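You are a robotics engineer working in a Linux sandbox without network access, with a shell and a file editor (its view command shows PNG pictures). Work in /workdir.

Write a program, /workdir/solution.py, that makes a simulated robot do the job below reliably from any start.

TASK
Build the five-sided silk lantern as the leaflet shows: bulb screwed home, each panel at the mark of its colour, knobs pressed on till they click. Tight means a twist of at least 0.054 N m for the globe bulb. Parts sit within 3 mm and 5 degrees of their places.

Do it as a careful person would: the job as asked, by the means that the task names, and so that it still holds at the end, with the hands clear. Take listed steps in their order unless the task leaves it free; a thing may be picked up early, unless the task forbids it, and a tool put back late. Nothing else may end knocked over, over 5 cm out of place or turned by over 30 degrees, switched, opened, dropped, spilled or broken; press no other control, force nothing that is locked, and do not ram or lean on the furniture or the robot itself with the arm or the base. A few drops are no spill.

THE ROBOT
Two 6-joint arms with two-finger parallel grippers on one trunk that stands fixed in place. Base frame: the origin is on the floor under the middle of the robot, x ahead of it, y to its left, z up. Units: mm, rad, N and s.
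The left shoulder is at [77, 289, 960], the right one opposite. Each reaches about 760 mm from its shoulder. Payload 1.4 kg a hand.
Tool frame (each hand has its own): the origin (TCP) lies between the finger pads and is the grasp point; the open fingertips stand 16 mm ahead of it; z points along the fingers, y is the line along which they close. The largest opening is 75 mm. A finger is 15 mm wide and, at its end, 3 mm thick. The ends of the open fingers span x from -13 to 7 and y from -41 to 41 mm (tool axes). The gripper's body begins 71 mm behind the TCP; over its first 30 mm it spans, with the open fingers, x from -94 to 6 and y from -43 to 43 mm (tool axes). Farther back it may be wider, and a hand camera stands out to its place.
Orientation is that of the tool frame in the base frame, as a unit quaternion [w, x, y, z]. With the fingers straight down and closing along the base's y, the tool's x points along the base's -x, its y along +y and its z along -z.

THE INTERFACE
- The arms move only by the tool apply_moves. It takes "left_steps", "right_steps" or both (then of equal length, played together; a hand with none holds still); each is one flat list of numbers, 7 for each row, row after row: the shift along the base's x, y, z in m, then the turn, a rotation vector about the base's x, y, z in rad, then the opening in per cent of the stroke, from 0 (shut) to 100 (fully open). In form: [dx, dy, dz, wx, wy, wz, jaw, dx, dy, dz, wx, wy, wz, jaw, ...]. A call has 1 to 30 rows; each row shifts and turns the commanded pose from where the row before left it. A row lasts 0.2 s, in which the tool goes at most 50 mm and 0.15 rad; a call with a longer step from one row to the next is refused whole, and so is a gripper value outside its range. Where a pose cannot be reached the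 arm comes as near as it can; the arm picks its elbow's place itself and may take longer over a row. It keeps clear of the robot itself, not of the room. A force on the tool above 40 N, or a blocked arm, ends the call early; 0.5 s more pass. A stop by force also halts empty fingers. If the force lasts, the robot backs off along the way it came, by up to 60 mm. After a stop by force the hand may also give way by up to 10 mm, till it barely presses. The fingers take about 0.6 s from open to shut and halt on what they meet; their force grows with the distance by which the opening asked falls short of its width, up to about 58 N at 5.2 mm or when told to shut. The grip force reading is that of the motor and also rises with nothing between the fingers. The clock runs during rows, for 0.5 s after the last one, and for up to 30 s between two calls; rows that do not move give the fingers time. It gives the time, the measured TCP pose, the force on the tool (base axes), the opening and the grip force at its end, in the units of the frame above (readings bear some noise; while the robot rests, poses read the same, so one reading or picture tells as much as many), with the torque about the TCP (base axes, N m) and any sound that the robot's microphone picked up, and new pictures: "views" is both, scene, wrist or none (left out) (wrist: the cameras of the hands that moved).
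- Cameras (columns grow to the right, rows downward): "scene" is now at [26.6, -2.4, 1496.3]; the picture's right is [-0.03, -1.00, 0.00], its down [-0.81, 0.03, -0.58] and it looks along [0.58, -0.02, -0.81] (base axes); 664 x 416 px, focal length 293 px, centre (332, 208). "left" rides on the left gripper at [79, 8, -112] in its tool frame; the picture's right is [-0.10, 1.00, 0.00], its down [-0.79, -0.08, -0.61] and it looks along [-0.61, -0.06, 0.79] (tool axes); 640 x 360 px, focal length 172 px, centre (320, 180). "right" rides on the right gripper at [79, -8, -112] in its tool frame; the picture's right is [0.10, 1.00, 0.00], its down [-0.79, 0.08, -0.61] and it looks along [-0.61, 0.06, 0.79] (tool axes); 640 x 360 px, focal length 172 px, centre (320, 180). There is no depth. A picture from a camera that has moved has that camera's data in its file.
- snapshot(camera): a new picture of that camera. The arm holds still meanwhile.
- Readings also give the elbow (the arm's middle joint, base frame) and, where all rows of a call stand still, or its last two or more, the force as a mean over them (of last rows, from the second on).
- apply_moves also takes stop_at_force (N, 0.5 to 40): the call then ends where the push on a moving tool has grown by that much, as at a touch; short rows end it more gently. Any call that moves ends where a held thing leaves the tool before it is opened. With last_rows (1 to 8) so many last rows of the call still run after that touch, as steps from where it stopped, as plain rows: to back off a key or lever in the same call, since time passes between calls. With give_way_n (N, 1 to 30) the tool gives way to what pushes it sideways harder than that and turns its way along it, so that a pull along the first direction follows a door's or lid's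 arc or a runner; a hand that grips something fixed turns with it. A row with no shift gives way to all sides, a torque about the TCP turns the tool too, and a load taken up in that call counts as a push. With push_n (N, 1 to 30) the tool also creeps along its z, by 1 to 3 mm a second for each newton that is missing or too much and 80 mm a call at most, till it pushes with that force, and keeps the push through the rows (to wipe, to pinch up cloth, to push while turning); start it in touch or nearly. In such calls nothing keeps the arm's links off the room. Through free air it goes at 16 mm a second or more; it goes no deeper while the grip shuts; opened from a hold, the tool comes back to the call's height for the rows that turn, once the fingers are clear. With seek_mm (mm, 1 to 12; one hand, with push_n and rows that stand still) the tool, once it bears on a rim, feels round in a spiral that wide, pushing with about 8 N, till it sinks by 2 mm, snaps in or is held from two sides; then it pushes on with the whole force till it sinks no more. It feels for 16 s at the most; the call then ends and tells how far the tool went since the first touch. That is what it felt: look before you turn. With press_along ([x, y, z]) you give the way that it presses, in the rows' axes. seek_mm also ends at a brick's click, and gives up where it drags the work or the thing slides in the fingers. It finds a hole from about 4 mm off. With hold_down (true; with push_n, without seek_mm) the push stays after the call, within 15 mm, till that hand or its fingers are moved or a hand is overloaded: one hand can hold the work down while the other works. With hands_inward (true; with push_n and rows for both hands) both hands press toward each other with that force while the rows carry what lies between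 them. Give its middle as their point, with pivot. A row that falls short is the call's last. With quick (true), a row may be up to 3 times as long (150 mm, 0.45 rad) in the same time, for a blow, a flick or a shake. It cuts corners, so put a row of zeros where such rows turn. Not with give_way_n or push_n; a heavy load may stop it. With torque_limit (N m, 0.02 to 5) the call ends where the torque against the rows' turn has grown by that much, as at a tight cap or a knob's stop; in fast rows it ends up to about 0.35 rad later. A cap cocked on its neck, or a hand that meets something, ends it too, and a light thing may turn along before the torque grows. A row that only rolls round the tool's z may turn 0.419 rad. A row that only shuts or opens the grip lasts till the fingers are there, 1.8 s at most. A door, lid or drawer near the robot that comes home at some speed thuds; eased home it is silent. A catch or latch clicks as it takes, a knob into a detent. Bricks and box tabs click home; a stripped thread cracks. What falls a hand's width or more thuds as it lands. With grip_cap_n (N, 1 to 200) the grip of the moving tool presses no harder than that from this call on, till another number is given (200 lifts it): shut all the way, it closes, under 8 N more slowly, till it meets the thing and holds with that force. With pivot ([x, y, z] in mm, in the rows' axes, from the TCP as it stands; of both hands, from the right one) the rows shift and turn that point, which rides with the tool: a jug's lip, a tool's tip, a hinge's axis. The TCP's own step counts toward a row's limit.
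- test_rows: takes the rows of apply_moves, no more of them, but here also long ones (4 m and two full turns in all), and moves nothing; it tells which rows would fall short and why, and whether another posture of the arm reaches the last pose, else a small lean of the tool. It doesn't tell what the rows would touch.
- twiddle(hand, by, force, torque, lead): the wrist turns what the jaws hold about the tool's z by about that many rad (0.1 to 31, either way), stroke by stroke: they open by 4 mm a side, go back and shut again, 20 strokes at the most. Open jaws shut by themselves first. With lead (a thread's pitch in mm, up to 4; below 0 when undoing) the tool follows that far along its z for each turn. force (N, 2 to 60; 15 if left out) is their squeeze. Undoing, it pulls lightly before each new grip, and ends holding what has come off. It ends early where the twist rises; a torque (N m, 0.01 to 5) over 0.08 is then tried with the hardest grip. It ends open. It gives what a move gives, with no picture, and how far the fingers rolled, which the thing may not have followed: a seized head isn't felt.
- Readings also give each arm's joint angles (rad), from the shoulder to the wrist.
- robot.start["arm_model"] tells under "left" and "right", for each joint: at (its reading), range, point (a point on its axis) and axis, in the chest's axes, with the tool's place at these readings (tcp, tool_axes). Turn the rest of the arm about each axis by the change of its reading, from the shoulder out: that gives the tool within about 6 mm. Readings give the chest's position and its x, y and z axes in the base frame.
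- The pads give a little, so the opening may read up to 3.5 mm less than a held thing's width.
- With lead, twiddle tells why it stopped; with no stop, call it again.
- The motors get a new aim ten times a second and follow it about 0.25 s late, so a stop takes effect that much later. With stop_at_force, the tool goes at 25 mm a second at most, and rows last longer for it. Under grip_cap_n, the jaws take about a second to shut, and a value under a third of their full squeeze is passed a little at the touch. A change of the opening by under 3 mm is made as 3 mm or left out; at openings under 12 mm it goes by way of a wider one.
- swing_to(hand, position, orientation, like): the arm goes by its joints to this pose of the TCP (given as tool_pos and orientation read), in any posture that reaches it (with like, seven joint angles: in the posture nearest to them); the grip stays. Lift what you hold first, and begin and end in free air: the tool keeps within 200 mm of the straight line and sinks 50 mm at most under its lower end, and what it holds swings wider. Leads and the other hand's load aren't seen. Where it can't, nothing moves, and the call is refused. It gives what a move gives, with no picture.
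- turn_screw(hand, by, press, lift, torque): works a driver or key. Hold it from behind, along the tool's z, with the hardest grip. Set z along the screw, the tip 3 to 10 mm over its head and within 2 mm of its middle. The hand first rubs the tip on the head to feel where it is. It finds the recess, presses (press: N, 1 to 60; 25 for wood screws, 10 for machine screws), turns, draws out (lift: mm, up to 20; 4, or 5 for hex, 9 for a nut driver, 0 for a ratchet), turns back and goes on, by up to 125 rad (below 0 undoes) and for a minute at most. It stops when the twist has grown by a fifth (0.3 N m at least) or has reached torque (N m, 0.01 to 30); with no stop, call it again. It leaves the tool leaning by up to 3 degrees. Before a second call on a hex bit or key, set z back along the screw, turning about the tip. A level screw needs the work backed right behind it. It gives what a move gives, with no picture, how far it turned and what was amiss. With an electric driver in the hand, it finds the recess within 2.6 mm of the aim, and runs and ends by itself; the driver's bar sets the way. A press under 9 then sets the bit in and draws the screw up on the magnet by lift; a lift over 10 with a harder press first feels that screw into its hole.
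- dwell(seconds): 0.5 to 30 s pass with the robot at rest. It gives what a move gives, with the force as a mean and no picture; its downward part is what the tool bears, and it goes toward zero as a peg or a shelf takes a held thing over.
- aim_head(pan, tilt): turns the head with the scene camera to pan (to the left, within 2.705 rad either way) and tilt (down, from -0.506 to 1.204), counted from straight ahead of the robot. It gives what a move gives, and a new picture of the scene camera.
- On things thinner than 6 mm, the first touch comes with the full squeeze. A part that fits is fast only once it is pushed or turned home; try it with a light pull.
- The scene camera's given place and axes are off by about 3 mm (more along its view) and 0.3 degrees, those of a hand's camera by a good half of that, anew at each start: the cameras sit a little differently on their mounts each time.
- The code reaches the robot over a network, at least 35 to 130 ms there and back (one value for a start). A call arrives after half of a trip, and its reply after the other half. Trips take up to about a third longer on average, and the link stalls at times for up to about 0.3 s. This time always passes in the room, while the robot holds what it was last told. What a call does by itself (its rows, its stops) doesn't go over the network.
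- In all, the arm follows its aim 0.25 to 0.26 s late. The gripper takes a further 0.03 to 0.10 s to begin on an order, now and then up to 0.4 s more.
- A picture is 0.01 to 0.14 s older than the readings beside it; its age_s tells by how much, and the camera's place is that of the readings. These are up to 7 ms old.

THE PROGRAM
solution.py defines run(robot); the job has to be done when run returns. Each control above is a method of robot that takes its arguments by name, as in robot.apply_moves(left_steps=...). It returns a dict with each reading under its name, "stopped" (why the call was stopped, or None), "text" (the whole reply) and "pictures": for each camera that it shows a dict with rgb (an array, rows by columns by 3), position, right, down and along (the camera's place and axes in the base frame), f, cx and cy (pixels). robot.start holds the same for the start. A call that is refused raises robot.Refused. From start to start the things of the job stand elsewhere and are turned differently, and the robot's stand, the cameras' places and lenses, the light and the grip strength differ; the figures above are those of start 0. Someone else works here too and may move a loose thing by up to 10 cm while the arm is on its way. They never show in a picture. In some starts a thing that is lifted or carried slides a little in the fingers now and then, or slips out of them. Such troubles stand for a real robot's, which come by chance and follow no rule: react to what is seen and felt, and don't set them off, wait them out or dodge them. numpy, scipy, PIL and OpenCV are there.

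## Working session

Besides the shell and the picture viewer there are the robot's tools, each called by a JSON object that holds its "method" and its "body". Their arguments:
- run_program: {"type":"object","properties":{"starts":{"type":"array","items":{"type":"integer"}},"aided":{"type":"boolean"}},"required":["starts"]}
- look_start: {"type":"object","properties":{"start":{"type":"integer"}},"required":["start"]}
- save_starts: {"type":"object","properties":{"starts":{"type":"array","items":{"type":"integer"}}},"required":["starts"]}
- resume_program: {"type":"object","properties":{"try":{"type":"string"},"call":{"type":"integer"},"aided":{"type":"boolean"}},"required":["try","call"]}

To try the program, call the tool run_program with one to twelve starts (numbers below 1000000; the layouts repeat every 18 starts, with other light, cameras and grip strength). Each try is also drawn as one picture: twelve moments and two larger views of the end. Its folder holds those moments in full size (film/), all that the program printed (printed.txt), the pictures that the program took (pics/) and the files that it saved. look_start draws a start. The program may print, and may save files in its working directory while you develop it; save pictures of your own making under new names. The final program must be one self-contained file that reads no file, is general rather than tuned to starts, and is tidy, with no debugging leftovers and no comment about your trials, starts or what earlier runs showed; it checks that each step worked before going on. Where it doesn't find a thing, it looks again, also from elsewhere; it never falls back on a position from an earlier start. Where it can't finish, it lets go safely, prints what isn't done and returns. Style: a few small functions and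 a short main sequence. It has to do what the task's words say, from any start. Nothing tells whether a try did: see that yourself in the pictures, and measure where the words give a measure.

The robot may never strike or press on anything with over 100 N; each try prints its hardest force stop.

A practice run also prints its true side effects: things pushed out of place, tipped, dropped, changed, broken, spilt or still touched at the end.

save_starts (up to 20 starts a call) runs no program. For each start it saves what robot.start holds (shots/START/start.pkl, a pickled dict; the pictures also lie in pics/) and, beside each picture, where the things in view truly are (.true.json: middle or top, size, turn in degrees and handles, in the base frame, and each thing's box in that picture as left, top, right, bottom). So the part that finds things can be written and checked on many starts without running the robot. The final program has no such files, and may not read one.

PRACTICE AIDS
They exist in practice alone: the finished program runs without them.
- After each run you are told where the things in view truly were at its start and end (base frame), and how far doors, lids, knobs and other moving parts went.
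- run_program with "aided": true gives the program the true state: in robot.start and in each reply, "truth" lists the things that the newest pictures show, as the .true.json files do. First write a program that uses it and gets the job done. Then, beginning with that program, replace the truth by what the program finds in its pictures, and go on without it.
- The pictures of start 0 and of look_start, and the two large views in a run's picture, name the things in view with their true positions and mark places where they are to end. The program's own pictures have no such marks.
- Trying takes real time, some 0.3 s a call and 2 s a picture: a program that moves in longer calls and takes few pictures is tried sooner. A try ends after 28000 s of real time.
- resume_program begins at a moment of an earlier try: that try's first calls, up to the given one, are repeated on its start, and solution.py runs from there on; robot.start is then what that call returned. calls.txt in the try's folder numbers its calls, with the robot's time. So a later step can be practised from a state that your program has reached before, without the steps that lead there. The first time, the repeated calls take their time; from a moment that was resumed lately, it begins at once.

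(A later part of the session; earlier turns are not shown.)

{"method": "run_program", "body": {"starts": [400,401,402,403,404,405,406,407,408,409,410,411]}}

```text
start 400: the program ran to its end; ended at 1472 s after 875 calls; force stops 0; side effects: none; picture: runs/064_start400/film.png
truly, at the start (base frame, mm): lantern base middle [488.0, 45.0, 770.0], turned -84.0 degrees; grooved post middle [559.0, -179.0, 816.0], turned -177.0 degrees; blue silk panel middle [408.0, -182.0, 801.0], turned 27.0 degrees; grooved post middle [561.0, -224.0, 816.0], turned -177.0 degrees; red silk panel middle [443.0, -250.0, 801.0], turned 27.0 degrees; grooved post middle [563.0, -269.0, 816.0], turned -177.0 degrees; yellow silk panel middle [394.0, -154.0, 801.0], turned 27.0 degrees; grooved post middle [565.0, -314.0, 816.0], turned -177.0 degrees; green silk panel middle [427.0, -218.0, 801.0], turned 27.0 degrees; grooved post middle [567.0, -359.0, 816.0], turned -177.0 degrees; purple silk panel middle [458.0, -278.0, 801.0], turned 27.0 degrees; five-sided crown ring middle [523.0, 287.0, 745.0], turned 94.0 degrees; globe bulb middle [499.0, 422.0, 756.0], turned -120.0 degrees; brass ball knob middle [323.0, 63.0, 750.0], turned -137.0 degrees; brass ball knob middle [334.0, 126.0, 750.0], turned 153.0 degrees; brass ball knob middle [299.0, 185.0, 750.0], turned -99.0 degrees
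truly, at the end (base frame, mm): lantern base middle [412.0, -6.0, 770.0], turned -61.0 degrees; grooved post middle [467.0, 24.0, 832.0], turned 30.0 degrees; blue silk panel middle [428.0, 42.0, 829.0], turned -25.0 degrees; grooved post middle [390.0, 60.0, 832.0], turned 101.0 degrees; red silk panel middle [361.0, 28.0, 829.0], turned 47.0 degrees; grooved post middle [456.0, -60.0, 832.0], turned -43.0 degrees; yellow silk panel middle [353.0, -39.0, 829.0], turned 119.0 degrees; grooved post middle [332.0, -2.0, 832.0], turned 173.0 degrees; green silk panel middle [415.0, -68.0, 829.0], turned 11.0 degrees; grooved post middle [373.0, -76.0, 832.0], turned -115.0 degrees; purple silk panel middle [461.0, -18.0, 829.0], turned 83.0 degrees; five-sided crown ring middle [395.0, -10.0, 890.0], turned 83.0 degrees; globe bulb middle [404.0, -11.0, 818.0], turned 140.0 degrees; brass ball knob middle [373.0, -76.0, 905.0], turned 59.0 degrees; brass ball knob middle [467.0, 24.0, 905.0], turned 167.0 degrees; brass ball knob middle [456.0, -60.0, 905.0], turned -131.0 degrees
Trying again, as the left arm was stopped: stopped in row 5 (left hand): the held thing left the tool; the commanded pose is now the measured one
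The lantern is built.

start 401: the program ran to its end; ended at 1210 s after 717 calls; force stops 0; side effects: none; picture: runs/064_start401/film.png
truly, at the start (base frame, mm): lantern base middle [383.0, -102.0, 770.0], turned 89.0 degrees; grooved post middle [487.0, -286.0, 816.0], turned -172.0 degrees; blue silk panel middle [325.0, -359.0, 801.0], turned 5.0 degrees; grooved post middle [493.0, -331.0, 816.0], turned -172.0 degrees; red silk panel middle [331.0, -435.0, 801.0], turned 5.0 degrees; grooved post middle [500.0, -375.0, 816.0], turned -172.0 degrees; yellow silk panel middle [322.0, -328.0, 801.0], turned 5.0 degrees; grooved post middle [506.0, -420.0, 816.0], turned -172.0 degrees; green silk panel middle [328.0, -400.0, 801.0], turned 5.0 degrees; grooved post middle [512.0, -465.0, 816.0], turned -172.0 degrees; purple silk panel middle [334.0, -467.0, 801.0], turned 5.0 degrees; five-sided crown ring middle [459.0, 109.0, 745.0], turned -90.0 degrees; globe bulb middle [456.0, 291.0, 756.0], turned -93.0 degrees; brass ball knob middle [271.0, 33.0, 750.0], turned -7.0 degrees; brass ball knob middle [341.0, 55.0, 750.0], turned 126.0 degrees; brass ball knob middle [344.0, 112.0, 750.0], turned -35.0 degrees
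truly, at the end (base frame, mm): lantern base middle [345.0, -118.0, 770.0], turned 95.0 degrees; grooved post middle [408.0, -69.0, 832.0], turned 42.0 degrees; blue silk panel middle [311.0, -156.0, 829.0], turned -48.0 degrees; grooved post middle [417.0, -154.0, 832.0], turned -30.0 degrees; red silk panel middle [377.0, -171.0, 829.0], turned 23.0 degrees; grooved post middle [326.0, -51.0, 832.0], turned 113.0 degrees; yellow silk panel middle [412.0, -111.0, 829.0], turned 96.0 degrees; grooved post middle [339.0, -187.0, 832.0], turned -102.0 degrees; green silk panel middle [367.0, -60.0, 829.0], turned -13.0 degrees; grooved post middle [283.0, -124.0, 832.0], turned -175.0 degrees; purple silk panel middle [304.0, -88.0, 829.0], turned 60.0 degrees; five-sided crown ring middle [362.0, -111.0, 890.0], turned -48.0 degrees; globe bulb middle [355.0, -117.0, 818.0], turned 80.0 degrees; brass ball knob middle [408.0, -69.0, 905.0], turned -49.0 degrees; brass ball knob middle [339.0, -187.0, 905.0], turned -96.0 degrees; brass ball knob middle [283.0, -124.0, 905.0], turned -48.0 degrees
The lantern is built.

start 402: the program ran to its end; ended at 1161 s after 691 calls; force stops 0; side effects: none; picture: runs/064_start402/film.png
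truly, at the start (base frame, mm): lantern base middle [321.0, -136.0, 770.0], turned 111.0 degrees; grooved post middle [449.0, -342.0, 816.0], turned 172.0 degrees; blue silk panel middle [309.0, -394.0, 801.0], turned -7.0 degrees; grooved post middle [442.0, -386.0, 816.0], turned 172.0 degrees; red silk panel middle [300.0, -470.0, 801.0], turned -7.0 degrees; grooved post middle [436.0, -431.0, 816.0], turned 172.0 degrees; yellow silk panel middle [313.0, -362.0, 801.0], turned -7.0 degrees; grooved post middle [430.0, -476.0, 816.0], turned 172.0 degrees; green silk panel middle [304.0, -434.0, 801.0], turned -7.0 degrees; grooved post middle [424.0, -520.0, 816.0], turned 172.0 degrees; purple silk panel middle [297.0, -501.0, 801.0], turned -7.0 degrees; five-sided crown ring middle [420.0, 119.0, 745.0], turned -88.0 degrees; globe bulb middle [292.0, 283.0, 757.0], turned 178.0 degrees; brass ball knob middle [221.0, 34.0, 750.0], turned 27.0 degrees; brass ball knob middle [264.0, 59.0, 750.0], turned -60.0 degrees; brass ball knob middle [206.0, 137.0, 750.0], turned 35.0 degrees
truly, at the end (base frame, mm): lantern base middle [319.0, -132.0, 770.0], turned 104.0 degrees; grooved post middle [375.0, -74.0, 832.0], turned 51.0 degrees; blue silk panel middle [292.0, -175.0, 829.0], turned -40.0 degrees; grooved post middle [396.0, -156.0, 832.0], turned -22.0 degrees; red silk panel middle [360.0, -180.0, 829.0], turned 33.0 degrees; grooved post middle [290.0, -69.0, 832.0], turned 122.0 degrees; yellow silk panel middle [385.0, -116.0, 829.0], turned 104.0 degrees; grooved post middle [324.0, -202.0, 832.0], turned -94.0 degrees; green silk panel middle [332.0, -71.0, 829.0], turned -4.0 degrees; grooved post middle [259.0, -148.0, 832.0], turned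 -166.0 degrees; purple silk panel middle [275.0, -109.0, 829.0], turned 68.0 degrees; five-sided crown ring middle [335.0, -123.0, 890.0], turned -40.0 degrees; globe bulb middle [329.0, -130.0, 818.0], turned 116.0 degrees; brass ball knob middle [375.0, -74.0, 905.0], turned 174.0 degrees; brass ball knob middle [396.0, -156.0, 905.0], turned 175.0 degrees; brass ball knob middle [324.0, -202.0, 905.0], turned -178.0 degrees
Trying again, as the left arm was stopped: stopped in row 10 (left hand): the held thing left the tool; the commanded pose is now the measured one
Trying again, as the knob is not where it was
The lantern is built.

start 403: the program ran to its end; ended at 1113 s after 628 calls; force stops 0; side effects: ln panels tipped; picture: runs/064_start403/film.png
truly, at the start (base frame, mm): lantern base middle [473.0, -95.0, 770.0], turned 168.0 degrees; grooved post middle [547.0, -285.0, 816.0], turned 176.0 degrees; blue silk panel middle [384.0, -298.0, 801.0], turned 25.0 degrees; grooved post middle [544.0, -330.0, 816.0], turned 176.0 degrees; red silk panel middle [416.0, -368.0, 801.0], turned 25.0 degrees; grooved post middle [541.0, -375.0, 816.0], turned 176.0 degrees; yellow silk panel middle [370.0, -270.0, 801.0], turned 25.0 degrees; grooved post middle [538.0, -420.0, 816.0], turned 176.0 degrees; green silk panel middle [401.0, -335.0, 801.0], turned 25.0 degrees; grooved post middle [535.0, -464.0, 816.0], turned 176.0 degrees; purple silk panel middle [430.0, -396.0, 801.0], turned 25.0 degrees; five-sided crown ring middle [515.0, 188.0, 745.0], turned -89.0 degrees; globe bulb middle [544.0, 345.0, 756.0], turned 124.0 degrees; brass ball knob middle [334.0, 108.0, 750.0], turned 158.0 degrees; brass ball knob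 middle [355.0, 162.0, 750.0], turned -82.0 degrees; brass ball knob middle [395.0, 170.0, 750.0], turned 23.0 degrees
truly, at the end (base frame, mm): lantern base middle [373.0, -116.0, 770.0], turned 170.0 degrees; grooved post middle [429.0, -52.0, 833.0], turned 44.0 degrees; blue silk panel middle [400.0, -159.0, 829.0], turned 26.0 degrees; grooved post middle [438.0, -141.0, 832.0], turned -28.0 degrees; red silk panel middle [504.0, -150.0, 760.0], turned -103.0 degrees; grooved post middle [343.0, -37.0, 832.0], turned 116.0 degrees; yellow silk panel middle [385.0, -45.0, 830.0], turned -9.0 degrees; grooved post middle [362.0, -177.0, 832.0], turned -100.0 degrees; green silk panel middle [322.0, -78.0, 830.0], turned 63.0 degrees; grooved post middle [303.0, -116.0, 832.0], turned -172.0 degrees; purple silk panel middle [506.0, 0.0, 742.0], turned -170.0 degrees; five-sided crown ring middle [515.0, 188.0, 745.0], turned -89.0 degrees; globe bulb middle [374.0, -107.0, 818.0], turned 72.0 degrees; brass ball knob middle [334.0, 108.0, 750.0], turned 158.0 degrees; brass ball knob middle [355.0, 162.0, 750.0], turned -82.0 degrees; brass ball knob middle [395.0, 170.0, 750.0], turned 23.0 degrees
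Trying again, as the fingers missed the red panel
Trying again, as the base is not where it was
Trying again, as the base is not where it was
Trying again, as the base is not where it was
Trying again, as the base is not where it was
Trying again, as the red panel does not go in
Trying again, as no grasp takes the red panel to its place
Trying again, as no grasp takes the red panel to its place
Trying again, as no grasp takes the red panel to its place
Trying again, as no grasp takes the red panel to its place
Trying again, as no grasp takes the red panel to its place
Giving up, as no grasp takes the red panel to its place. Not done: setting the panels, setting the ring, pressing on the knobs.

start 404: the program ran to its end; ended at 1592 s after 908 calls; force stops 1, the hardest at 40 N; side effects: none; picture: runs/064_start404/film.png
truly, at the start (base frame, mm): lantern base middle [394.0, -98.0, 770.0], turned -91.0 degrees; grooved post middle [445.0, -245.0, 816.0], turned 176.0 degrees; blue silk panel middle [311.0, -389.0, 801.0], turned 2.0 degrees; grooved post middle [442.0, -290.0, 816.0], turned 176.0 degrees; red silk panel middle [313.0, -466.0, 801.0], turned 2.0 degrees; grooved post middle [439.0, -335.0, 816.0], turned 176.0 degrees; yellow silk panel middle [310.0, -358.0, 801.0], turned 2.0 degrees; grooved post middle [436.0, -380.0, 816.0], turned 176.0 degrees; green silk panel middle [312.0, -430.0, 801.0], turned 2.0 degrees; grooved post middle [433.0, -425.0, 816.0], turned 176.0 degrees; purple silk panel middle [314.0, -497.0, 801.0], turned 2.0 degrees; five-sided crown ring middle [397.0, 122.0, 745.0], turned -92.0 degrees; globe bulb middle [288.0, 293.0, 757.0], turned -65.0 degrees; brass ball knob middle [253.0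, -88.0, 750.0], turned 9.0 degrees; brass ball knob middle [251.0, -25.0, 750.0], turned -175.0 degrees; brass ball knob middle [242.0, 73.0, 750.0], turned -83.0 degrees
truly, at the end (base frame, mm): lantern base middle [376.0, -119.0, 770.0], turned -121.0 degrees; grooved post middle [421.0, -67.0, 832.0], turned 41.0 degrees; blue silk panel middle [425.0, -109.0, 829.0], turned 95.0 degrees; grooved post middle [429.0, -151.0, 832.0], turned -31.0 degrees; red silk panel middle [380.0, -57.0, 829.0], turned -13.0 degrees; grooved post middle [339.0, -47.0, 832.0], turned 113.0 degrees; yellow silk panel middle [317.0, -84.0, 829.0], turned 59.0 degrees; grooved post middle [351.0, -184.0, 832.0], turned -103.0 degrees; green silk panel middle [323.0, -152.0, 829.0], turned -49.0 degrees; grooved post middle [295.0, -120.0, 832.0], turned -175.0 degrees; purple silk panel middle [390.0, -168.0, 829.0], turned 23.0 degrees; five-sided crown ring middle [375.0, -118.0, 890.0], turned -121.0 degrees; globe bulb middle [367.0, -113.0, 818.0], turned 14.0 degrees; brass ball knob middle [295.0, -120.0, 905.0], turned 152.0 degrees; brass ball knob middle [421.0, -67.0, 905.0], turned 144.0 degrees; brass ball knob middle [351.0, -184.0, 905.0], turned 147.0 degrees
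Trying again, as the right arm was stopped: stopped in row 5 (right hand): the held thing left the tool; the commanded pose is now the measured one
Trying again, as the knob is not where it was
Trying again, as the left arm was stopped: stopped in row 1 (left hand): the force on the tool passed its limit at 40 N (the readings are from after the stop); the commanded pose is now the measured one
The lantern is built.

start 405: the program ran to its end; ended at 1097 s after 676 calls; force stops 0; side effects: none; picture: runs/064_start405/film.png
truly, at the start (base frame, mm): lantern base middle [427.0, -33.0, 770.0], turned 97.0 degrees; grooved post middle [566.0, -243.0, 816.0], turned 172.0 degrees; blue silk panel middle [418.0, -281.0, 801.0], turned -8.0 degrees; grooved post middle [559.0, -287.0, 816.0], turned 172.0 degrees; red silk panel middle [407.0, -357.0, 801.0], turned -8.0 degrees; grooved post middle [553.0, -332.0, 816.0], turned 172.0 degrees; yellow silk panel middle [422.0, -250.0, 801.0], turned -8.0 degrees; grooved post middle [546.0, -376.0, 816.0], turned 172.0 degrees; green silk panel middle [412.0, -321.0, 801.0], turned -8.0 degrees; grooved post middle [540.0, -421.0, 816.0], turned 172.0 degrees; purple silk panel middle [403.0, -388.0, 801.0], turned -8.0 degrees; five-sided crown ring middle [511.0, 231.0, 745.0], turned -83.0 degrees; globe bulb middle [514.0, 412.0, 756.0], turned 62.0 degrees; brass ball knob middle [321.0, 112.0, 750.0], turned -5.0 degrees; brass ball knob middle [384.0, 132.0, 750.0], turned -64.0 degrees; brass ball knob middle [377.0, 223.0, 750.0], turned 17.0 degrees
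truly, at the end (base frame, mm): lantern base middle [361.0, -112.0, 770.0], turned 96.0 degrees; grooved post middle [424.0, -62.0, 832.0], turned 41.0 degrees; blue silk panel middle [327.0, -150.0, 829.0], turned -48.0 degrees; grooved post middle [433.0, -146.0, 832.0], turned -30.0 degrees; red silk panel middle [395.0, -164.0, 829.0], turned 25.0 degrees; grooved post middle [341.0, -45.0, 832.0], turned 114.0 degrees; yellow silk panel middle [429.0, -105.0, 829.0], turned 97.0 degrees; grooved post middle [356.0, -181.0, 832.0], turned -102.0 degrees; green silk panel middle [382.0, -53.0, 829.0], turned -11.0 degrees; grooved post middle [299.0, -119.0, 832.0], turned -174.0 degrees; purple silk panel middle [320.0, -82.0, 829.0], turned 60.0 degrees; five-sided crown ring middle [378.0, -115.0, 890.0], turned -120.0 degrees; globe bulb middle [371.0, -111.0, 818.0], turned 33.0 degrees; brass ball knob middle [433.0, -147.0, 905.0], turned -24.0 degrees; brass ball knob middle [356.0, -181.0, 905.0], turned -96.0 degrees; brass ball knob middle [424.0, -62.0, 905.0], turned 45.0 degrees
Trying again, as the bulb has turned in the fingers
The lantern is built.

start 406: the program ran to its end; ended at 1146 s after 670 calls; force stops 0; side effects: none; picture: runs/064_start406/film.png
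truly, at the start (base frame, mm): lantern base middle [450.0, -13.0, 770.0], turned -90.0 degrees; grooved post middle [502.0, -164.0, 816.0], turned 173.0 degrees; blue silk panel middle [352.0, -230.0, 801.0], turned 16.0 degrees; grooved post middle [497.0, -208.0, 816.0], turned 173.0 degrees; red silk panel middle [373.0, -304.0, 801.0], turned 16.0 degrees; grooved post middle [491.0, -253.0, 816.0], turned 173.0 degrees; yellow silk panel middle [343.0, -200.0, 801.0], turned 16.0 degrees; grooved post middle [486.0, -298.0, 816.0], turned 173.0 degrees; green silk panel middle [363.0, -269.0, 801.0], turned 16.0 degrees; grooved post middle [481.0, -342.0, 816.0], turned 173.0 degrees; purple silk panel middle [381.0, -334.0, 801.0], turned 16.0 degrees; five-sided crown ring middle [467.0, 236.0, 745.0], turned -89.0 degrees; globe bulb middle [392.0, 357.0, 756.0], turned -100.0 degrees; brass ball knob middle [311.0, 77.0, 750.0], turned -146.0 degrees; brass ball knob middle [334.0, 134.0, 750.0], turned 155.0 degrees; brass ball knob middle [323.0, 251.0, 750.0], turned 176.0 degrees
truly, at the end (base frame, mm): lantern base middle [324.0, -70.0, 770.0], turned -108.0 degrees; grooved post middle [357.0, -9.0, 832.0], turned 54.0 degrees; blue silk panel middle [369.0, -49.0, 829.0], turned 107.0 degrees; grooved post middle [383.0, -90.0, 832.0], turned -18.0 degrees; red silk panel middle [314.0, -9.0, 829.0], turned 0.0 degrees; grooved post middle [272.0, -8.0, 832.0], turned 126.0 degrees; yellow silk panel middle [259.0, -49.0, 829.0], turned 72.0 degrees; grooved post middle [314.0, -139.0, 832.0], turned -90.0 degrees; green silk panel middle [279.0, -114.0, 829.0], turned -37.0 degrees; grooved post middle [246.0, -89.0, 832.0], turned -162.0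 degrees; purple silk panel middle [348.0, -115.0, 829.0], turned 36.0 degrees; five-sided crown ring middle [323.0, -70.0, 890.0], turned -108.0 degrees; globe bulb middle [314.0, -67.0, 818.0], turned -5.0 degrees; brass ball knob middle [356.0, -9.0, 905.0], turned -19.0 degrees; brass ball knob middle [383.0, -90.0, 905.0], turned -61.0 degrees; brass ball knob middle [246.0, -89.0, 905.0], turned -176.0 degrees
The lantern is built.

start 407: the program ran to its end; ended at 1162 s after 720 calls; force stops 0; side effects: none; picture: runs/064_start407/film.png
truly, at the start (base frame, mm): lantern base middle [490.0, -120.0, 770.0], turned -90.0 degrees; grooved post middle [549.0, -274.0, 816.0], turned 176.0 degrees; blue silk panel middle [339.0, -306.0, 801.0], turned 7.0 degrees; grooved post middle [546.0, -319.0, 816.0], turned 176.0 degrees; red silk panel middle [348.0, -382.0, 801.0], turned 7.0 degrees; grooved post middle [542.0, -364.0, 816.0], turned 176.0 degrees; yellow silk panel middle [335.0, -275.0, 801.0], turned 7.0 degrees; grooved post middle [539.0, -408.0, 816.0], turned 176.0 degrees; green silk panel middle [344.0, -347.0, 801.0], turned 7.0 degrees; grooved post middle [535.0, -453.0, 816.0], turned 176.0 degrees; purple silk panel middle [352.0, -414.0, 801.0], turned 7.0 degrees; five-sided crown ring middle [502.0, 89.0, 745.0], turned 178.0 degrees; globe bulb middle [537.0, 308.0, 756.0], turned 112.0 degrees; brass ball knob middle [367.0, 10.0, 750.0], turned 1.0 degrees; brass ball knob middle [327.0, -55.0, 750.0], turned -90.0 degrees; brass ball knob middle [347.0, 77.0, 750.0], turned 73.0 degrees
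truly, at the end (base frame, mm): lantern base middle [410.0, -138.0, 770.0], turned -75.0 degrees; grooved post middle [470.0, -123.0, 832.0], turned 14.0 degrees; blue silk panel middle [436.0, -96.0, 829.0], turned -39.0 degrees; grooved post middle [404.0, -69.0, 832.0], turned 87.0 degrees; red silk panel middle [369.0, -91.0, 829.0], turned 33.0 degrees; grooved post middle [439.0, -201.0, 832.0], turned -57.0 degrees; yellow silk panel middle [344.0, -156.0, 829.0], turned 104.0 degrees; grooved post middle [333.0, -114.0, 832.0], turned 159.0 degrees; green silk panel middle [396.0, -199.0, 829.0], turned -3.0 degrees; grooved post middle [354.0, -197.0, 832.0], turned -129.0 degrees; purple silk panel middle [454.0, -162.0, 829.0], turned 68.0 degrees; five-sided crown ring middle [394.0, -147.0, 890.0], turned 141.0 degrees; globe bulb middle [400.0, -141.0, 818.0], turned 167.0 degrees; brass ball knob middle [470.0, -123.0, 905.0], turned -21.0 degrees; brass ball knob middle [404.0, -69.0, 905.0], turned 39.0 degrees; brass ball knob middle [439.0, -201.0, 905.0], turned 23.0 degrees
The lantern is built.

start 408: the program ran to its end; ended at 1366 s after 809 calls; force stops 0; side effects: none; picture: runs/064_start408/film.png
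truly, at the start (base frame, mm): lantern base middle [347.0, 73.0, 770.0], turned 2.0 degrees; grooved post middle [425.0, -71.0, 816.0], turned -172.0 degrees; blue silk panel middle [296.0, -148.0, 801.0], turned 14.0 degrees; grooved post middle [432.0, -116.0, 816.0], turned -172.0 degrees; red silk panel middle [315.0, -222.0, 801.0], turned 14.0 degrees; grooved post middle [438.0, -160.0, 816.0], turned -172.0 degrees; yellow silk panel middle [289.0, -118.0, 801.0], turned 14.0 degrees; grooved post middle [445.0, -205.0, 816.0], turned -172.0 degrees; green silk panel middle [306.0, -187.0, 801.0], turned 14.0 degrees; grooved post middle [451.0, -250.0, 816.0], turned -172.0 degrees; purple silk panel middle [323.0, -253.0, 801.0], turned 14.0 degrees; five-sided crown ring middle [391.0, 306.0, 745.0], turned -179.0 degrees; globe bulb middle [450.0, 468.0, 756.0], turned -29.0 degrees; brass ball knob middle [203.0, 133.0, 750.0], turned 167.0 degrees; brass ball knob middle [241.0, 238.0, 750.0], turned -89.0 degrees; brass ball knob middle [193.0, 228.0, 750.0], turned -155.0 degrees
truly, at the end (base frame, mm): lantern base middle [285.0, 29.0, 770.0], turned 27.0 degrees; grooved post middle [340.0, 71.0, 832.0], turned 46.0 degrees; blue silk panel middle [237.0, 46.0, 829.0], turned 63.0 degrees; grooved post middle [256.0, 84.0, 832.0], turned 117.0 degrees; red silk panel middle [248.0, -21.0, 829.0], turned 135.0 degrees; grooved post middle [354.0, -12.0, 832.0], turned -27.0 degrees; yellow silk panel middle [317.0, -31.0, 829.0], turned 27.0 degrees; grooved post middle [218.0, 9.0, 832.0], turned -171.0 degrees; green silk panel middle [347.0, 29.0, 829.0], turned 99.0 degrees; grooved post middle [279.0, -51.0, 832.0], turned -100.0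 degrees; purple silk panel middle [298.0, 78.0, 829.0], turned -8.0 degrees; five-sided crown ring middle [281.0, 18.0, 890.0], turned 99.0 degrees; globe bulb middle [289.0, 20.0, 818.0], turned 74.0 degrees; brass ball knob middle [279.0, -51.0, 905.0], turned 131.0 degrees; brass ball knob middle [354.0, -12.0, 905.0], turned 69.0 degrees; brass ball knob middle [340.0, 71.0, 905.0], turned 48.0 degrees
Trying again, as the base is not where it was
Trying again, as the left arm was stopped: stopped in row 5 (left hand): the held thing left the tool; the commanded pose is now the measured one
The lantern is built.

start 409: the program ran to its end; ended at 1470 s after 828 calls; force stops 0; side effects: ln knob1 on the floor; picture: runs/064_start409/film.png
truly, at the start (base frame, mm): lantern base middle [329.0, -149.0, 770.0], turned 167.0 degrees; grooved post middle [411.0, -312.0, 816.0], turned -171.0 degrees; blue silk panel middle [292.0, -348.0, 801.0], turned -16.0 degrees; grooved post middle [418.0, -356.0, 816.0], turned -171.0 degrees; red silk panel middle [271.0, -422.0, 801.0], turned -16.0 degrees; grooved post middle [425.0, -401.0, 816.0], turned -171.0 degrees; yellow silk panel middle [301.0, -318.0, 801.0], turned -16.0 degrees; grooved post middle [432.0, -445.0, 816.0], turned -171.0 degrees; green silk panel middle [281.0, -388.0, 801.0], turned -16.0 degrees; grooved post middle [439.0, -490.0, 816.0], turned -171.0 degrees; purple silk panel middle [263.0, -452.0, 801.0], turned -16.0 degrees; five-sided crown ring middle [406.0, 133.0, 745.0], turned -104.0 degrees; globe bulb middle [308.0, 312.0, 756.0], turned 84.0 degrees; brass ball knob middle [275.0, 65.0, 750.0], turned -86.0 degrees; brass ball knob middle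 [258.0, 18.0, 750.0], turned 178.0 degrees; brass ball knob middle [228.0, 93.0, 750.0], turned -87.0 degrees
truly, at the end (base frame, mm): lantern base middle [329.0, -149.0, 770.0], turned 167.0 degrees; grooved post middle [386.0, -92.0, 832.0], turned 39.0 degrees; blue silk panel middle [354.0, -193.0, 829.0], turned 23.0 degrees; grooved post middle [394.0, -176.0, 832.0], turned -31.0 degrees; red silk panel middle [390.0, -134.0, 829.0], turned 95.0 degrees; grooved post middle [303.0, -73.0, 832.0], turned 113.0 degrees; yellow silk panel middle [344.0, -82.0, 829.0], turned -12.0 degrees; grooved post middle [316.0, -210.0, 832.0], turned -102.0 degrees; green silk panel middle [281.0, -110.0, 829.0], turned 59.0 degrees; grooved post middle [260.0, -146.0, 832.0], turned -175.0 degrees; purple silk panel middle [287.0, -177.0, 829.0], turned -48.0 degrees; five-sided crown ring middle [339.0, -144.0, 890.0], turned -120.0 degrees; globe bulb middle [332.0, -139.0, 818.0], turned 57.0 degrees; brass ball knob middle [394.0, -176.0, 905.0], turned -111.0 degrees; brass ball knob middle [316.0, -210.0, 905.0], turned 128.0 degrees; brass ball knob middle [260.0, -146.0, 905.0], turned 164.0 degrees
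Trying again, as the right arm was stopped: stopped in row 5 (right hand): the held thing left the tool; the commanded pose is now the measured one
Trying again, as the knob is not where it was
Trying again, as the knob is nowhere to be seen
Trying again, as the knob is nowhere to be seen
Trying again, as the knob is nowhere to be seen
Trying again, as the knob is nowhere to be seen
Trying again, as the knob is nowhere to be seen
Trying again, as the knob is nowhere to be seen
Trying again, as the knob is nowhere to be seen
Trying again, as the knob is nowhere to be seen
Trying again, as the knob is nowhere to be seen
Giving up, as the knob is nowhere to be seen. Not done: pressing on the knobs.

start 410: the program ran to its end; ended at 1161 s after 696 calls; force stops 0; side effects: none; picture: runs/064_start410/film.png
truly, at the start (base frame, mm): lantern base middle [431.0, -105.0, 770.0], turned -94.0 degrees; grooved post middle [471.0, -295.0, 816.0], turned -171.0 degrees; blue silk panel middle [335.0, -298.0, 801.0], turned 4.0 degrees; grooved post middle [478.0, -339.0, 816.0], turned -171.0 degrees; red silk panel middle [340.0, -375.0, 801.0], turned 4.0 degrees; grooved post middle [485.0, -383.0, 816.0], turned -171.0 degrees; yellow silk panel middle [333.0, -267.0, 801.0], turned 4.0 degrees; grooved post middle [492.0, -428.0, 816.0], turned -171.0 degrees; green silk panel middle [338.0, -339.0, 801.0], turned 4.0 degrees; grooved post middle [499.0, -472.0, 816.0], turned -171.0 degrees; purple silk panel middle [342.0, -406.0, 801.0], turned 4.0 degrees; five-sided crown ring middle [456.0, 196.0, 745.0], turned -86.0 degrees; globe bulb middle [316.0, 399.0, 756.0], turned 156.0 degrees; brass ball knob middle [290.0, 62.0,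 750.0], turned 74.0 degrees; brass ball knob middle [239.0, 60.0, 750.0], turned -66.0 degrees; brass ball knob middle [321.0, 119.0, 750.0], turned 175.0 degrees
truly, at the end (base frame, mm): lantern base middle [367.0, -125.0, 770.0], turned -122.0 degrees; grooved post middle [414.0, -73.0, 832.0], turned 40.0 degrees; blue silk panel middle [417.0, -115.0, 829.0], turned 94.0 degrees; grooved post middle [420.0, -158.0, 832.0], turned -32.0 degrees; red silk panel middle [373.0, -63.0, 829.0], turned -14.0 degrees; grooved post middle [331.0, -53.0, 832.0], turned 112.0 degrees; yellow silk panel middle [309.0, -88.0, 829.0], turned 58.0 degrees; grooved post middle [342.0, -190.0, 832.0], turned -104.0 degrees; green silk panel middle [314.0, -157.0, 829.0], turned -50.0 degrees; grooved post middle [287.0, -125.0, 832.0], turned -175.0 degrees; purple silk panel middle [381.0, -174.0, 829.0], turned 22.0 degrees; five-sided crown ring middle [366.0, -114.0, 890.0], turned -49.0 degrees; globe bulb middle [359.0, -120.0, 818.0], turned 86.0 degrees; brass ball knob middle [420.0, -158.0, 905.0], turned 40.0 degrees; brass ball knob middle [414.0, -73.0, 905.0], turned -116.0 degrees; brass ball knob middle [342.0, -190.0, 905.0], turned -55.0 degrees
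The lantern is built.

start 411: the program ran to its end; ended at 1143 s after 678 calls; force stops 0; side effects: none; picture: runs/064_start411/film.png
truly, at the start (base frame, mm): lantern base middle [383.0, -8.0, 770.0], turned 81.0 degrees; grooved post middle [435.0, -200.0, 816.0], turned -172.0 degrees; blue silk panel middle [316.0, -267.0, 801.0], turned 10.0 degrees; grooved post middle [441.0, -245.0, 816.0], turned -172.0 degrees; red silk panel middle [330.0, -343.0, 801.0], turned 10.0 degrees; grooved post middle [447.0, -289.0, 816.0], turned -172.0 degrees; yellow silk panel middle [310.0, -236.0, 801.0], turned 10.0 degrees; grooved post middle [453.0, -334.0, 816.0], turned -172.0 degrees; green silk panel middle [323.0, -307.0, 801.0], turned 10.0 degrees; grooved post middle [460.0, -378.0, 816.0], turned -172.0 degrees; purple silk panel middle [335.0, -373.0, 801.0], turned 10.0 degrees; five-sided crown ring middle [420.0, 219.0, 745.0], turned -90.0 degrees; globe bulb middle [415.0, 377.0, 756.0], turned -130.0 degrees; brass ball knob middle [292.0, 208.0, 750.0], turned -14.0 degrees; brass ball knob middle [195.0, 78.0, 750.0], turned -81.0 degrees; brass ball knob middle [297.0, 260.0, 750.0], turned -126.0 degrees
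truly, at the end (base frame, mm): lantern base middle [319.0, -79.0, 770.0], turned 82.0 degrees; grooved post middle [392.0, -46.0, 832.0], turned 28.0 degrees; blue silk panel middle [277.0, -107.0, 829.0], turned 118.0 degrees; grooved post middle [316.0, -9.0, 832.0], turned 100.0 degrees; red silk panel middle [339.0, -138.0, 829.0], turned 10.0 degrees; grooved post middle [381.0, -130.0, 832.0], turned -44.0 degrees; yellow silk panel middle [387.0, -89.0, 829.0], turned 82.0 degrees; grooved post middle [257.0, -70.0, 832.0], turned 172.0 degrees; green silk panel middle [354.0, -27.0, 829.0], turned -25.0 degrees; grooved post middle [297.0, -145.0, 832.0], turned -116.0 degrees; purple silk panel middle [286.0, -40.0, 829.0], turned 46.0 degrees; five-sided crown ring middle [337.0, -76.0, 890.0], turned -62.0 degrees; globe bulb middle [329.0, -80.0, 818.0], turned 102.0 degrees; brass ball knob middle [392.0, -46.0, 905.0], turned 25.0 degrees; brass ball knob middle [380.0, -130.0, 905.0], turned -160.0 degrees; brass ball knob middle [257.0, -70.0, 905.0], turned 123.0 degrees
The lantern is built.
```

```bash
cd /workdir; ls runs/064_start403 runs/064_start403/film; ls runs/064_start403/pics | wc -l; head -5 runs/064_start403/calls.txt | cut -c1-300; ls runs/064_start403/pics | tail -150 | grep png | tr '\n' ' '
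```

```text
runs/064_start403:
calls.txt
film
film.png
pics
printed.txt
solution.py

runs/064_start403/film:
00_0s.png
01_77s.png
02_101s.png
03_145s.png
04_229s.png
05_289s.png
06_402s.png
07_499s.png
08_687s.png
09_864s.png
10_962s.png
11_1113s.png
260
1 0.9 s swing_to
2 1.9 s apply_moves
3 2.7 s swing_to
4 5.5 s apply_moves
5 6.7 s aim_head
288_right.png 290_right.png 293_right.png 309_right.png 311_right.png 313_right.png 321_right.png 323_right.png 325_right.png 336_right.png 338_right.png 341_right.png 349_right.png 351_right.png 354_right.png 365_right.png 367_right.png 369_right.png 371_right.png 378_right.png 383_right.png 402_right.png 404_right.png 406_right.png 409_right.png 414_right.png 417_right.png 431_right.png 433_right.png 435_right.png 437_right.png 443_right.png 446_right.png 461_right.png 463_right.png 467_right.png 473_right.png 483_scene.png 485_right.png 487_right.png 489_right.png 491_right.png 496_right.png 498_scene.png 500_right.png 502_scene.png 504_right.png 506_scene.png 508_right.png 510_scene.png 512_right.png 517_right.png 531_right.png 546_right.png 547_left.png 551_right.png 552_left.png 568_right.png 569_left.png 583_right.png 584_left.png 596_right.png 597_left.png 599_right.png 600_left.png 617_right.png 618_left.png 628_right.png 629_left.png 639_right.png 640_left.png 642_right.png 643_left.png 654_right.png 655_left.png 
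```

View /workdir/runs/064_start403/film.png

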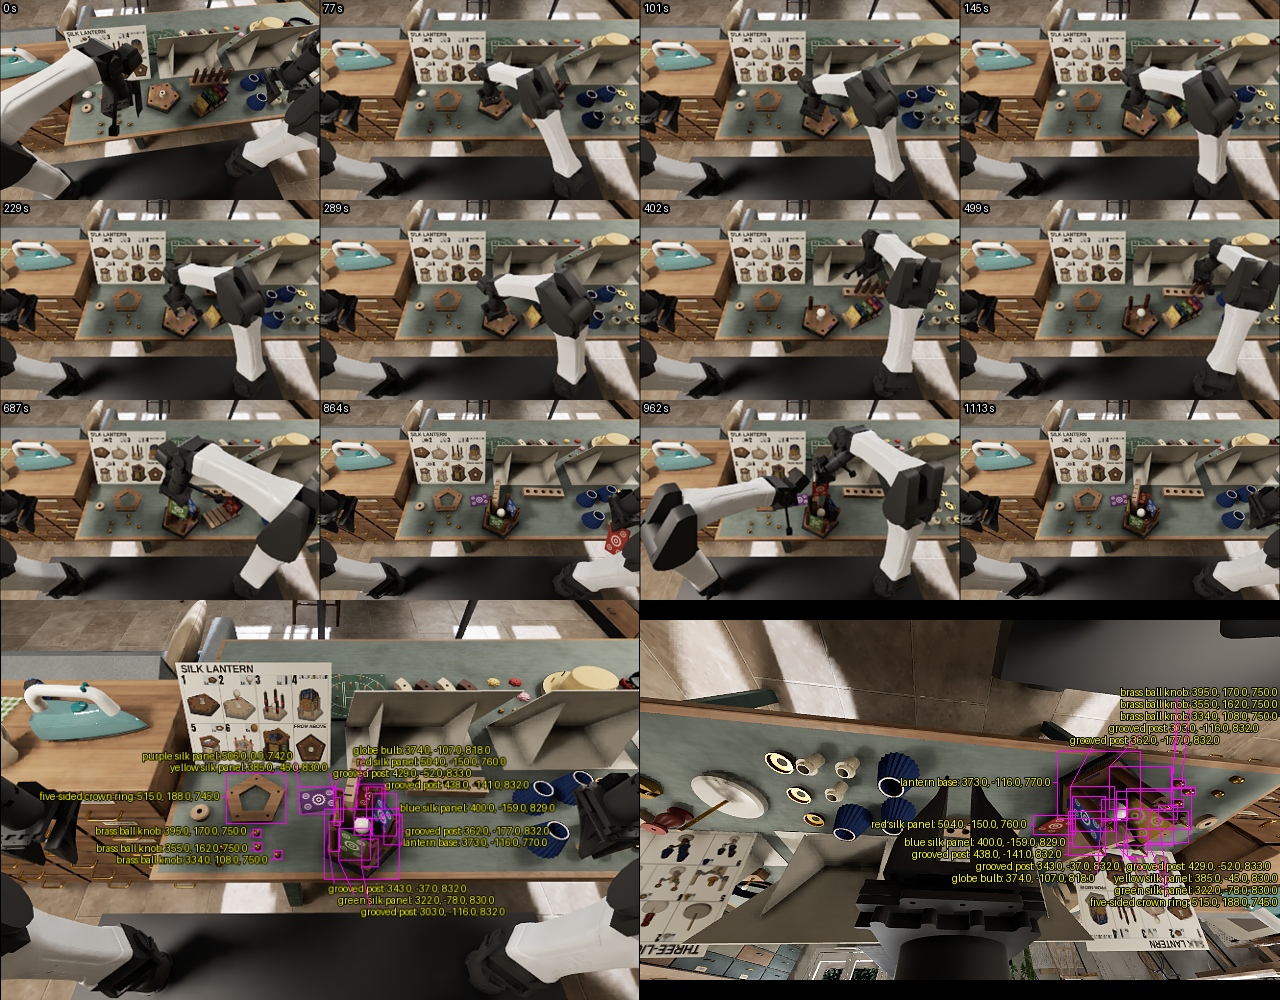

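```bash
cd /workdir; sed -n '455,500p' runs/064_start403/calls.txt | tr '\n' ';'; python - <<'EOF'
import cv2,numpy as np
ims=[]
for n in '461_right 463_right 467_right 473_right 483_scene 485_right 487_right 489_right 491_right 496_right 498_scene 500_right'.split():
    im=cv2.imread(f'/workdir/runs/064_start403/pics/{n}.png'); im=cv2.resize(im,(640,360)); im=(255*(im/255.)**.75).astype(np.uint8); cv2.putText(im,n,(5,20),0,.7,(0,255,0),2); ims.append(im)
cv2.imwrite('/workdir/tmp/a.png',np.vstack([np.hstack(ims[i:i+3]) for i in range(0,12,3)]))
EOF
cat runs/064_start403/pics/491_right.json | head -c 600
```

```text
455 782.2 s apply_moves;456 783.3 s aim_head;457 803.8 s apply_moves;458 803.9 s snapshot;459 810.1 s apply_moves;460 811.2 s aim_head;461 831.3 s apply_moves;462 831.4 s snapshot;463 837.6 s apply_moves;464 838.7 s aim_head;465 858.1 s apply_moves;466 858.1 s snapshot;467 863.4 s apply_moves;468 864.4 s aim_head;469 884.8 s apply_moves;470 884.8 s snapshot;471 887.6 s apply_moves;472 888.6 s apply_moves;473 889.6 s apply_moves;474 891.0 s apply_moves;475 891.1 s snapshot;476 893.8 s apply_moves;477 894.8 s apply_moves;478 895.8 s apply_moves;479 896.8 s apply_moves;480 897.8 s apply_moves;481 898.8 s apply_moves;482 899.8 s apply_moves;483 901.2 s apply_moves;484 902.6 s apply_moves;485 904.0 s apply_moves;486 905.3 s apply_moves;487 907.3 s apply_moves;488 908.8 s apply_moves;489 908.9 s snapshot;490 911.8 s apply_moves;491 912.8 s apply_moves;492 913.8 s apply_moves;493 914.8 s apply_moves;494 915.8 s apply_moves;495 916.8 s apply_moves;496 917.8 s apply_moves;497 919.2 s apply_moves;498 920.6 s apply_moves;499 922.6 s apply_moves;500 923.9 s apply_moves;{"position": [342.7, -502.2, 900.2], "right": [-0.6697, 0.7423, 0.0246], "down": [0.178, 0.1282, 0.9757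], "along": [0.7211, 0.6577, -0.2181], "f": 171.9, "cx": 320.0, "cy": 180.0, "age_s": 0.1}
```

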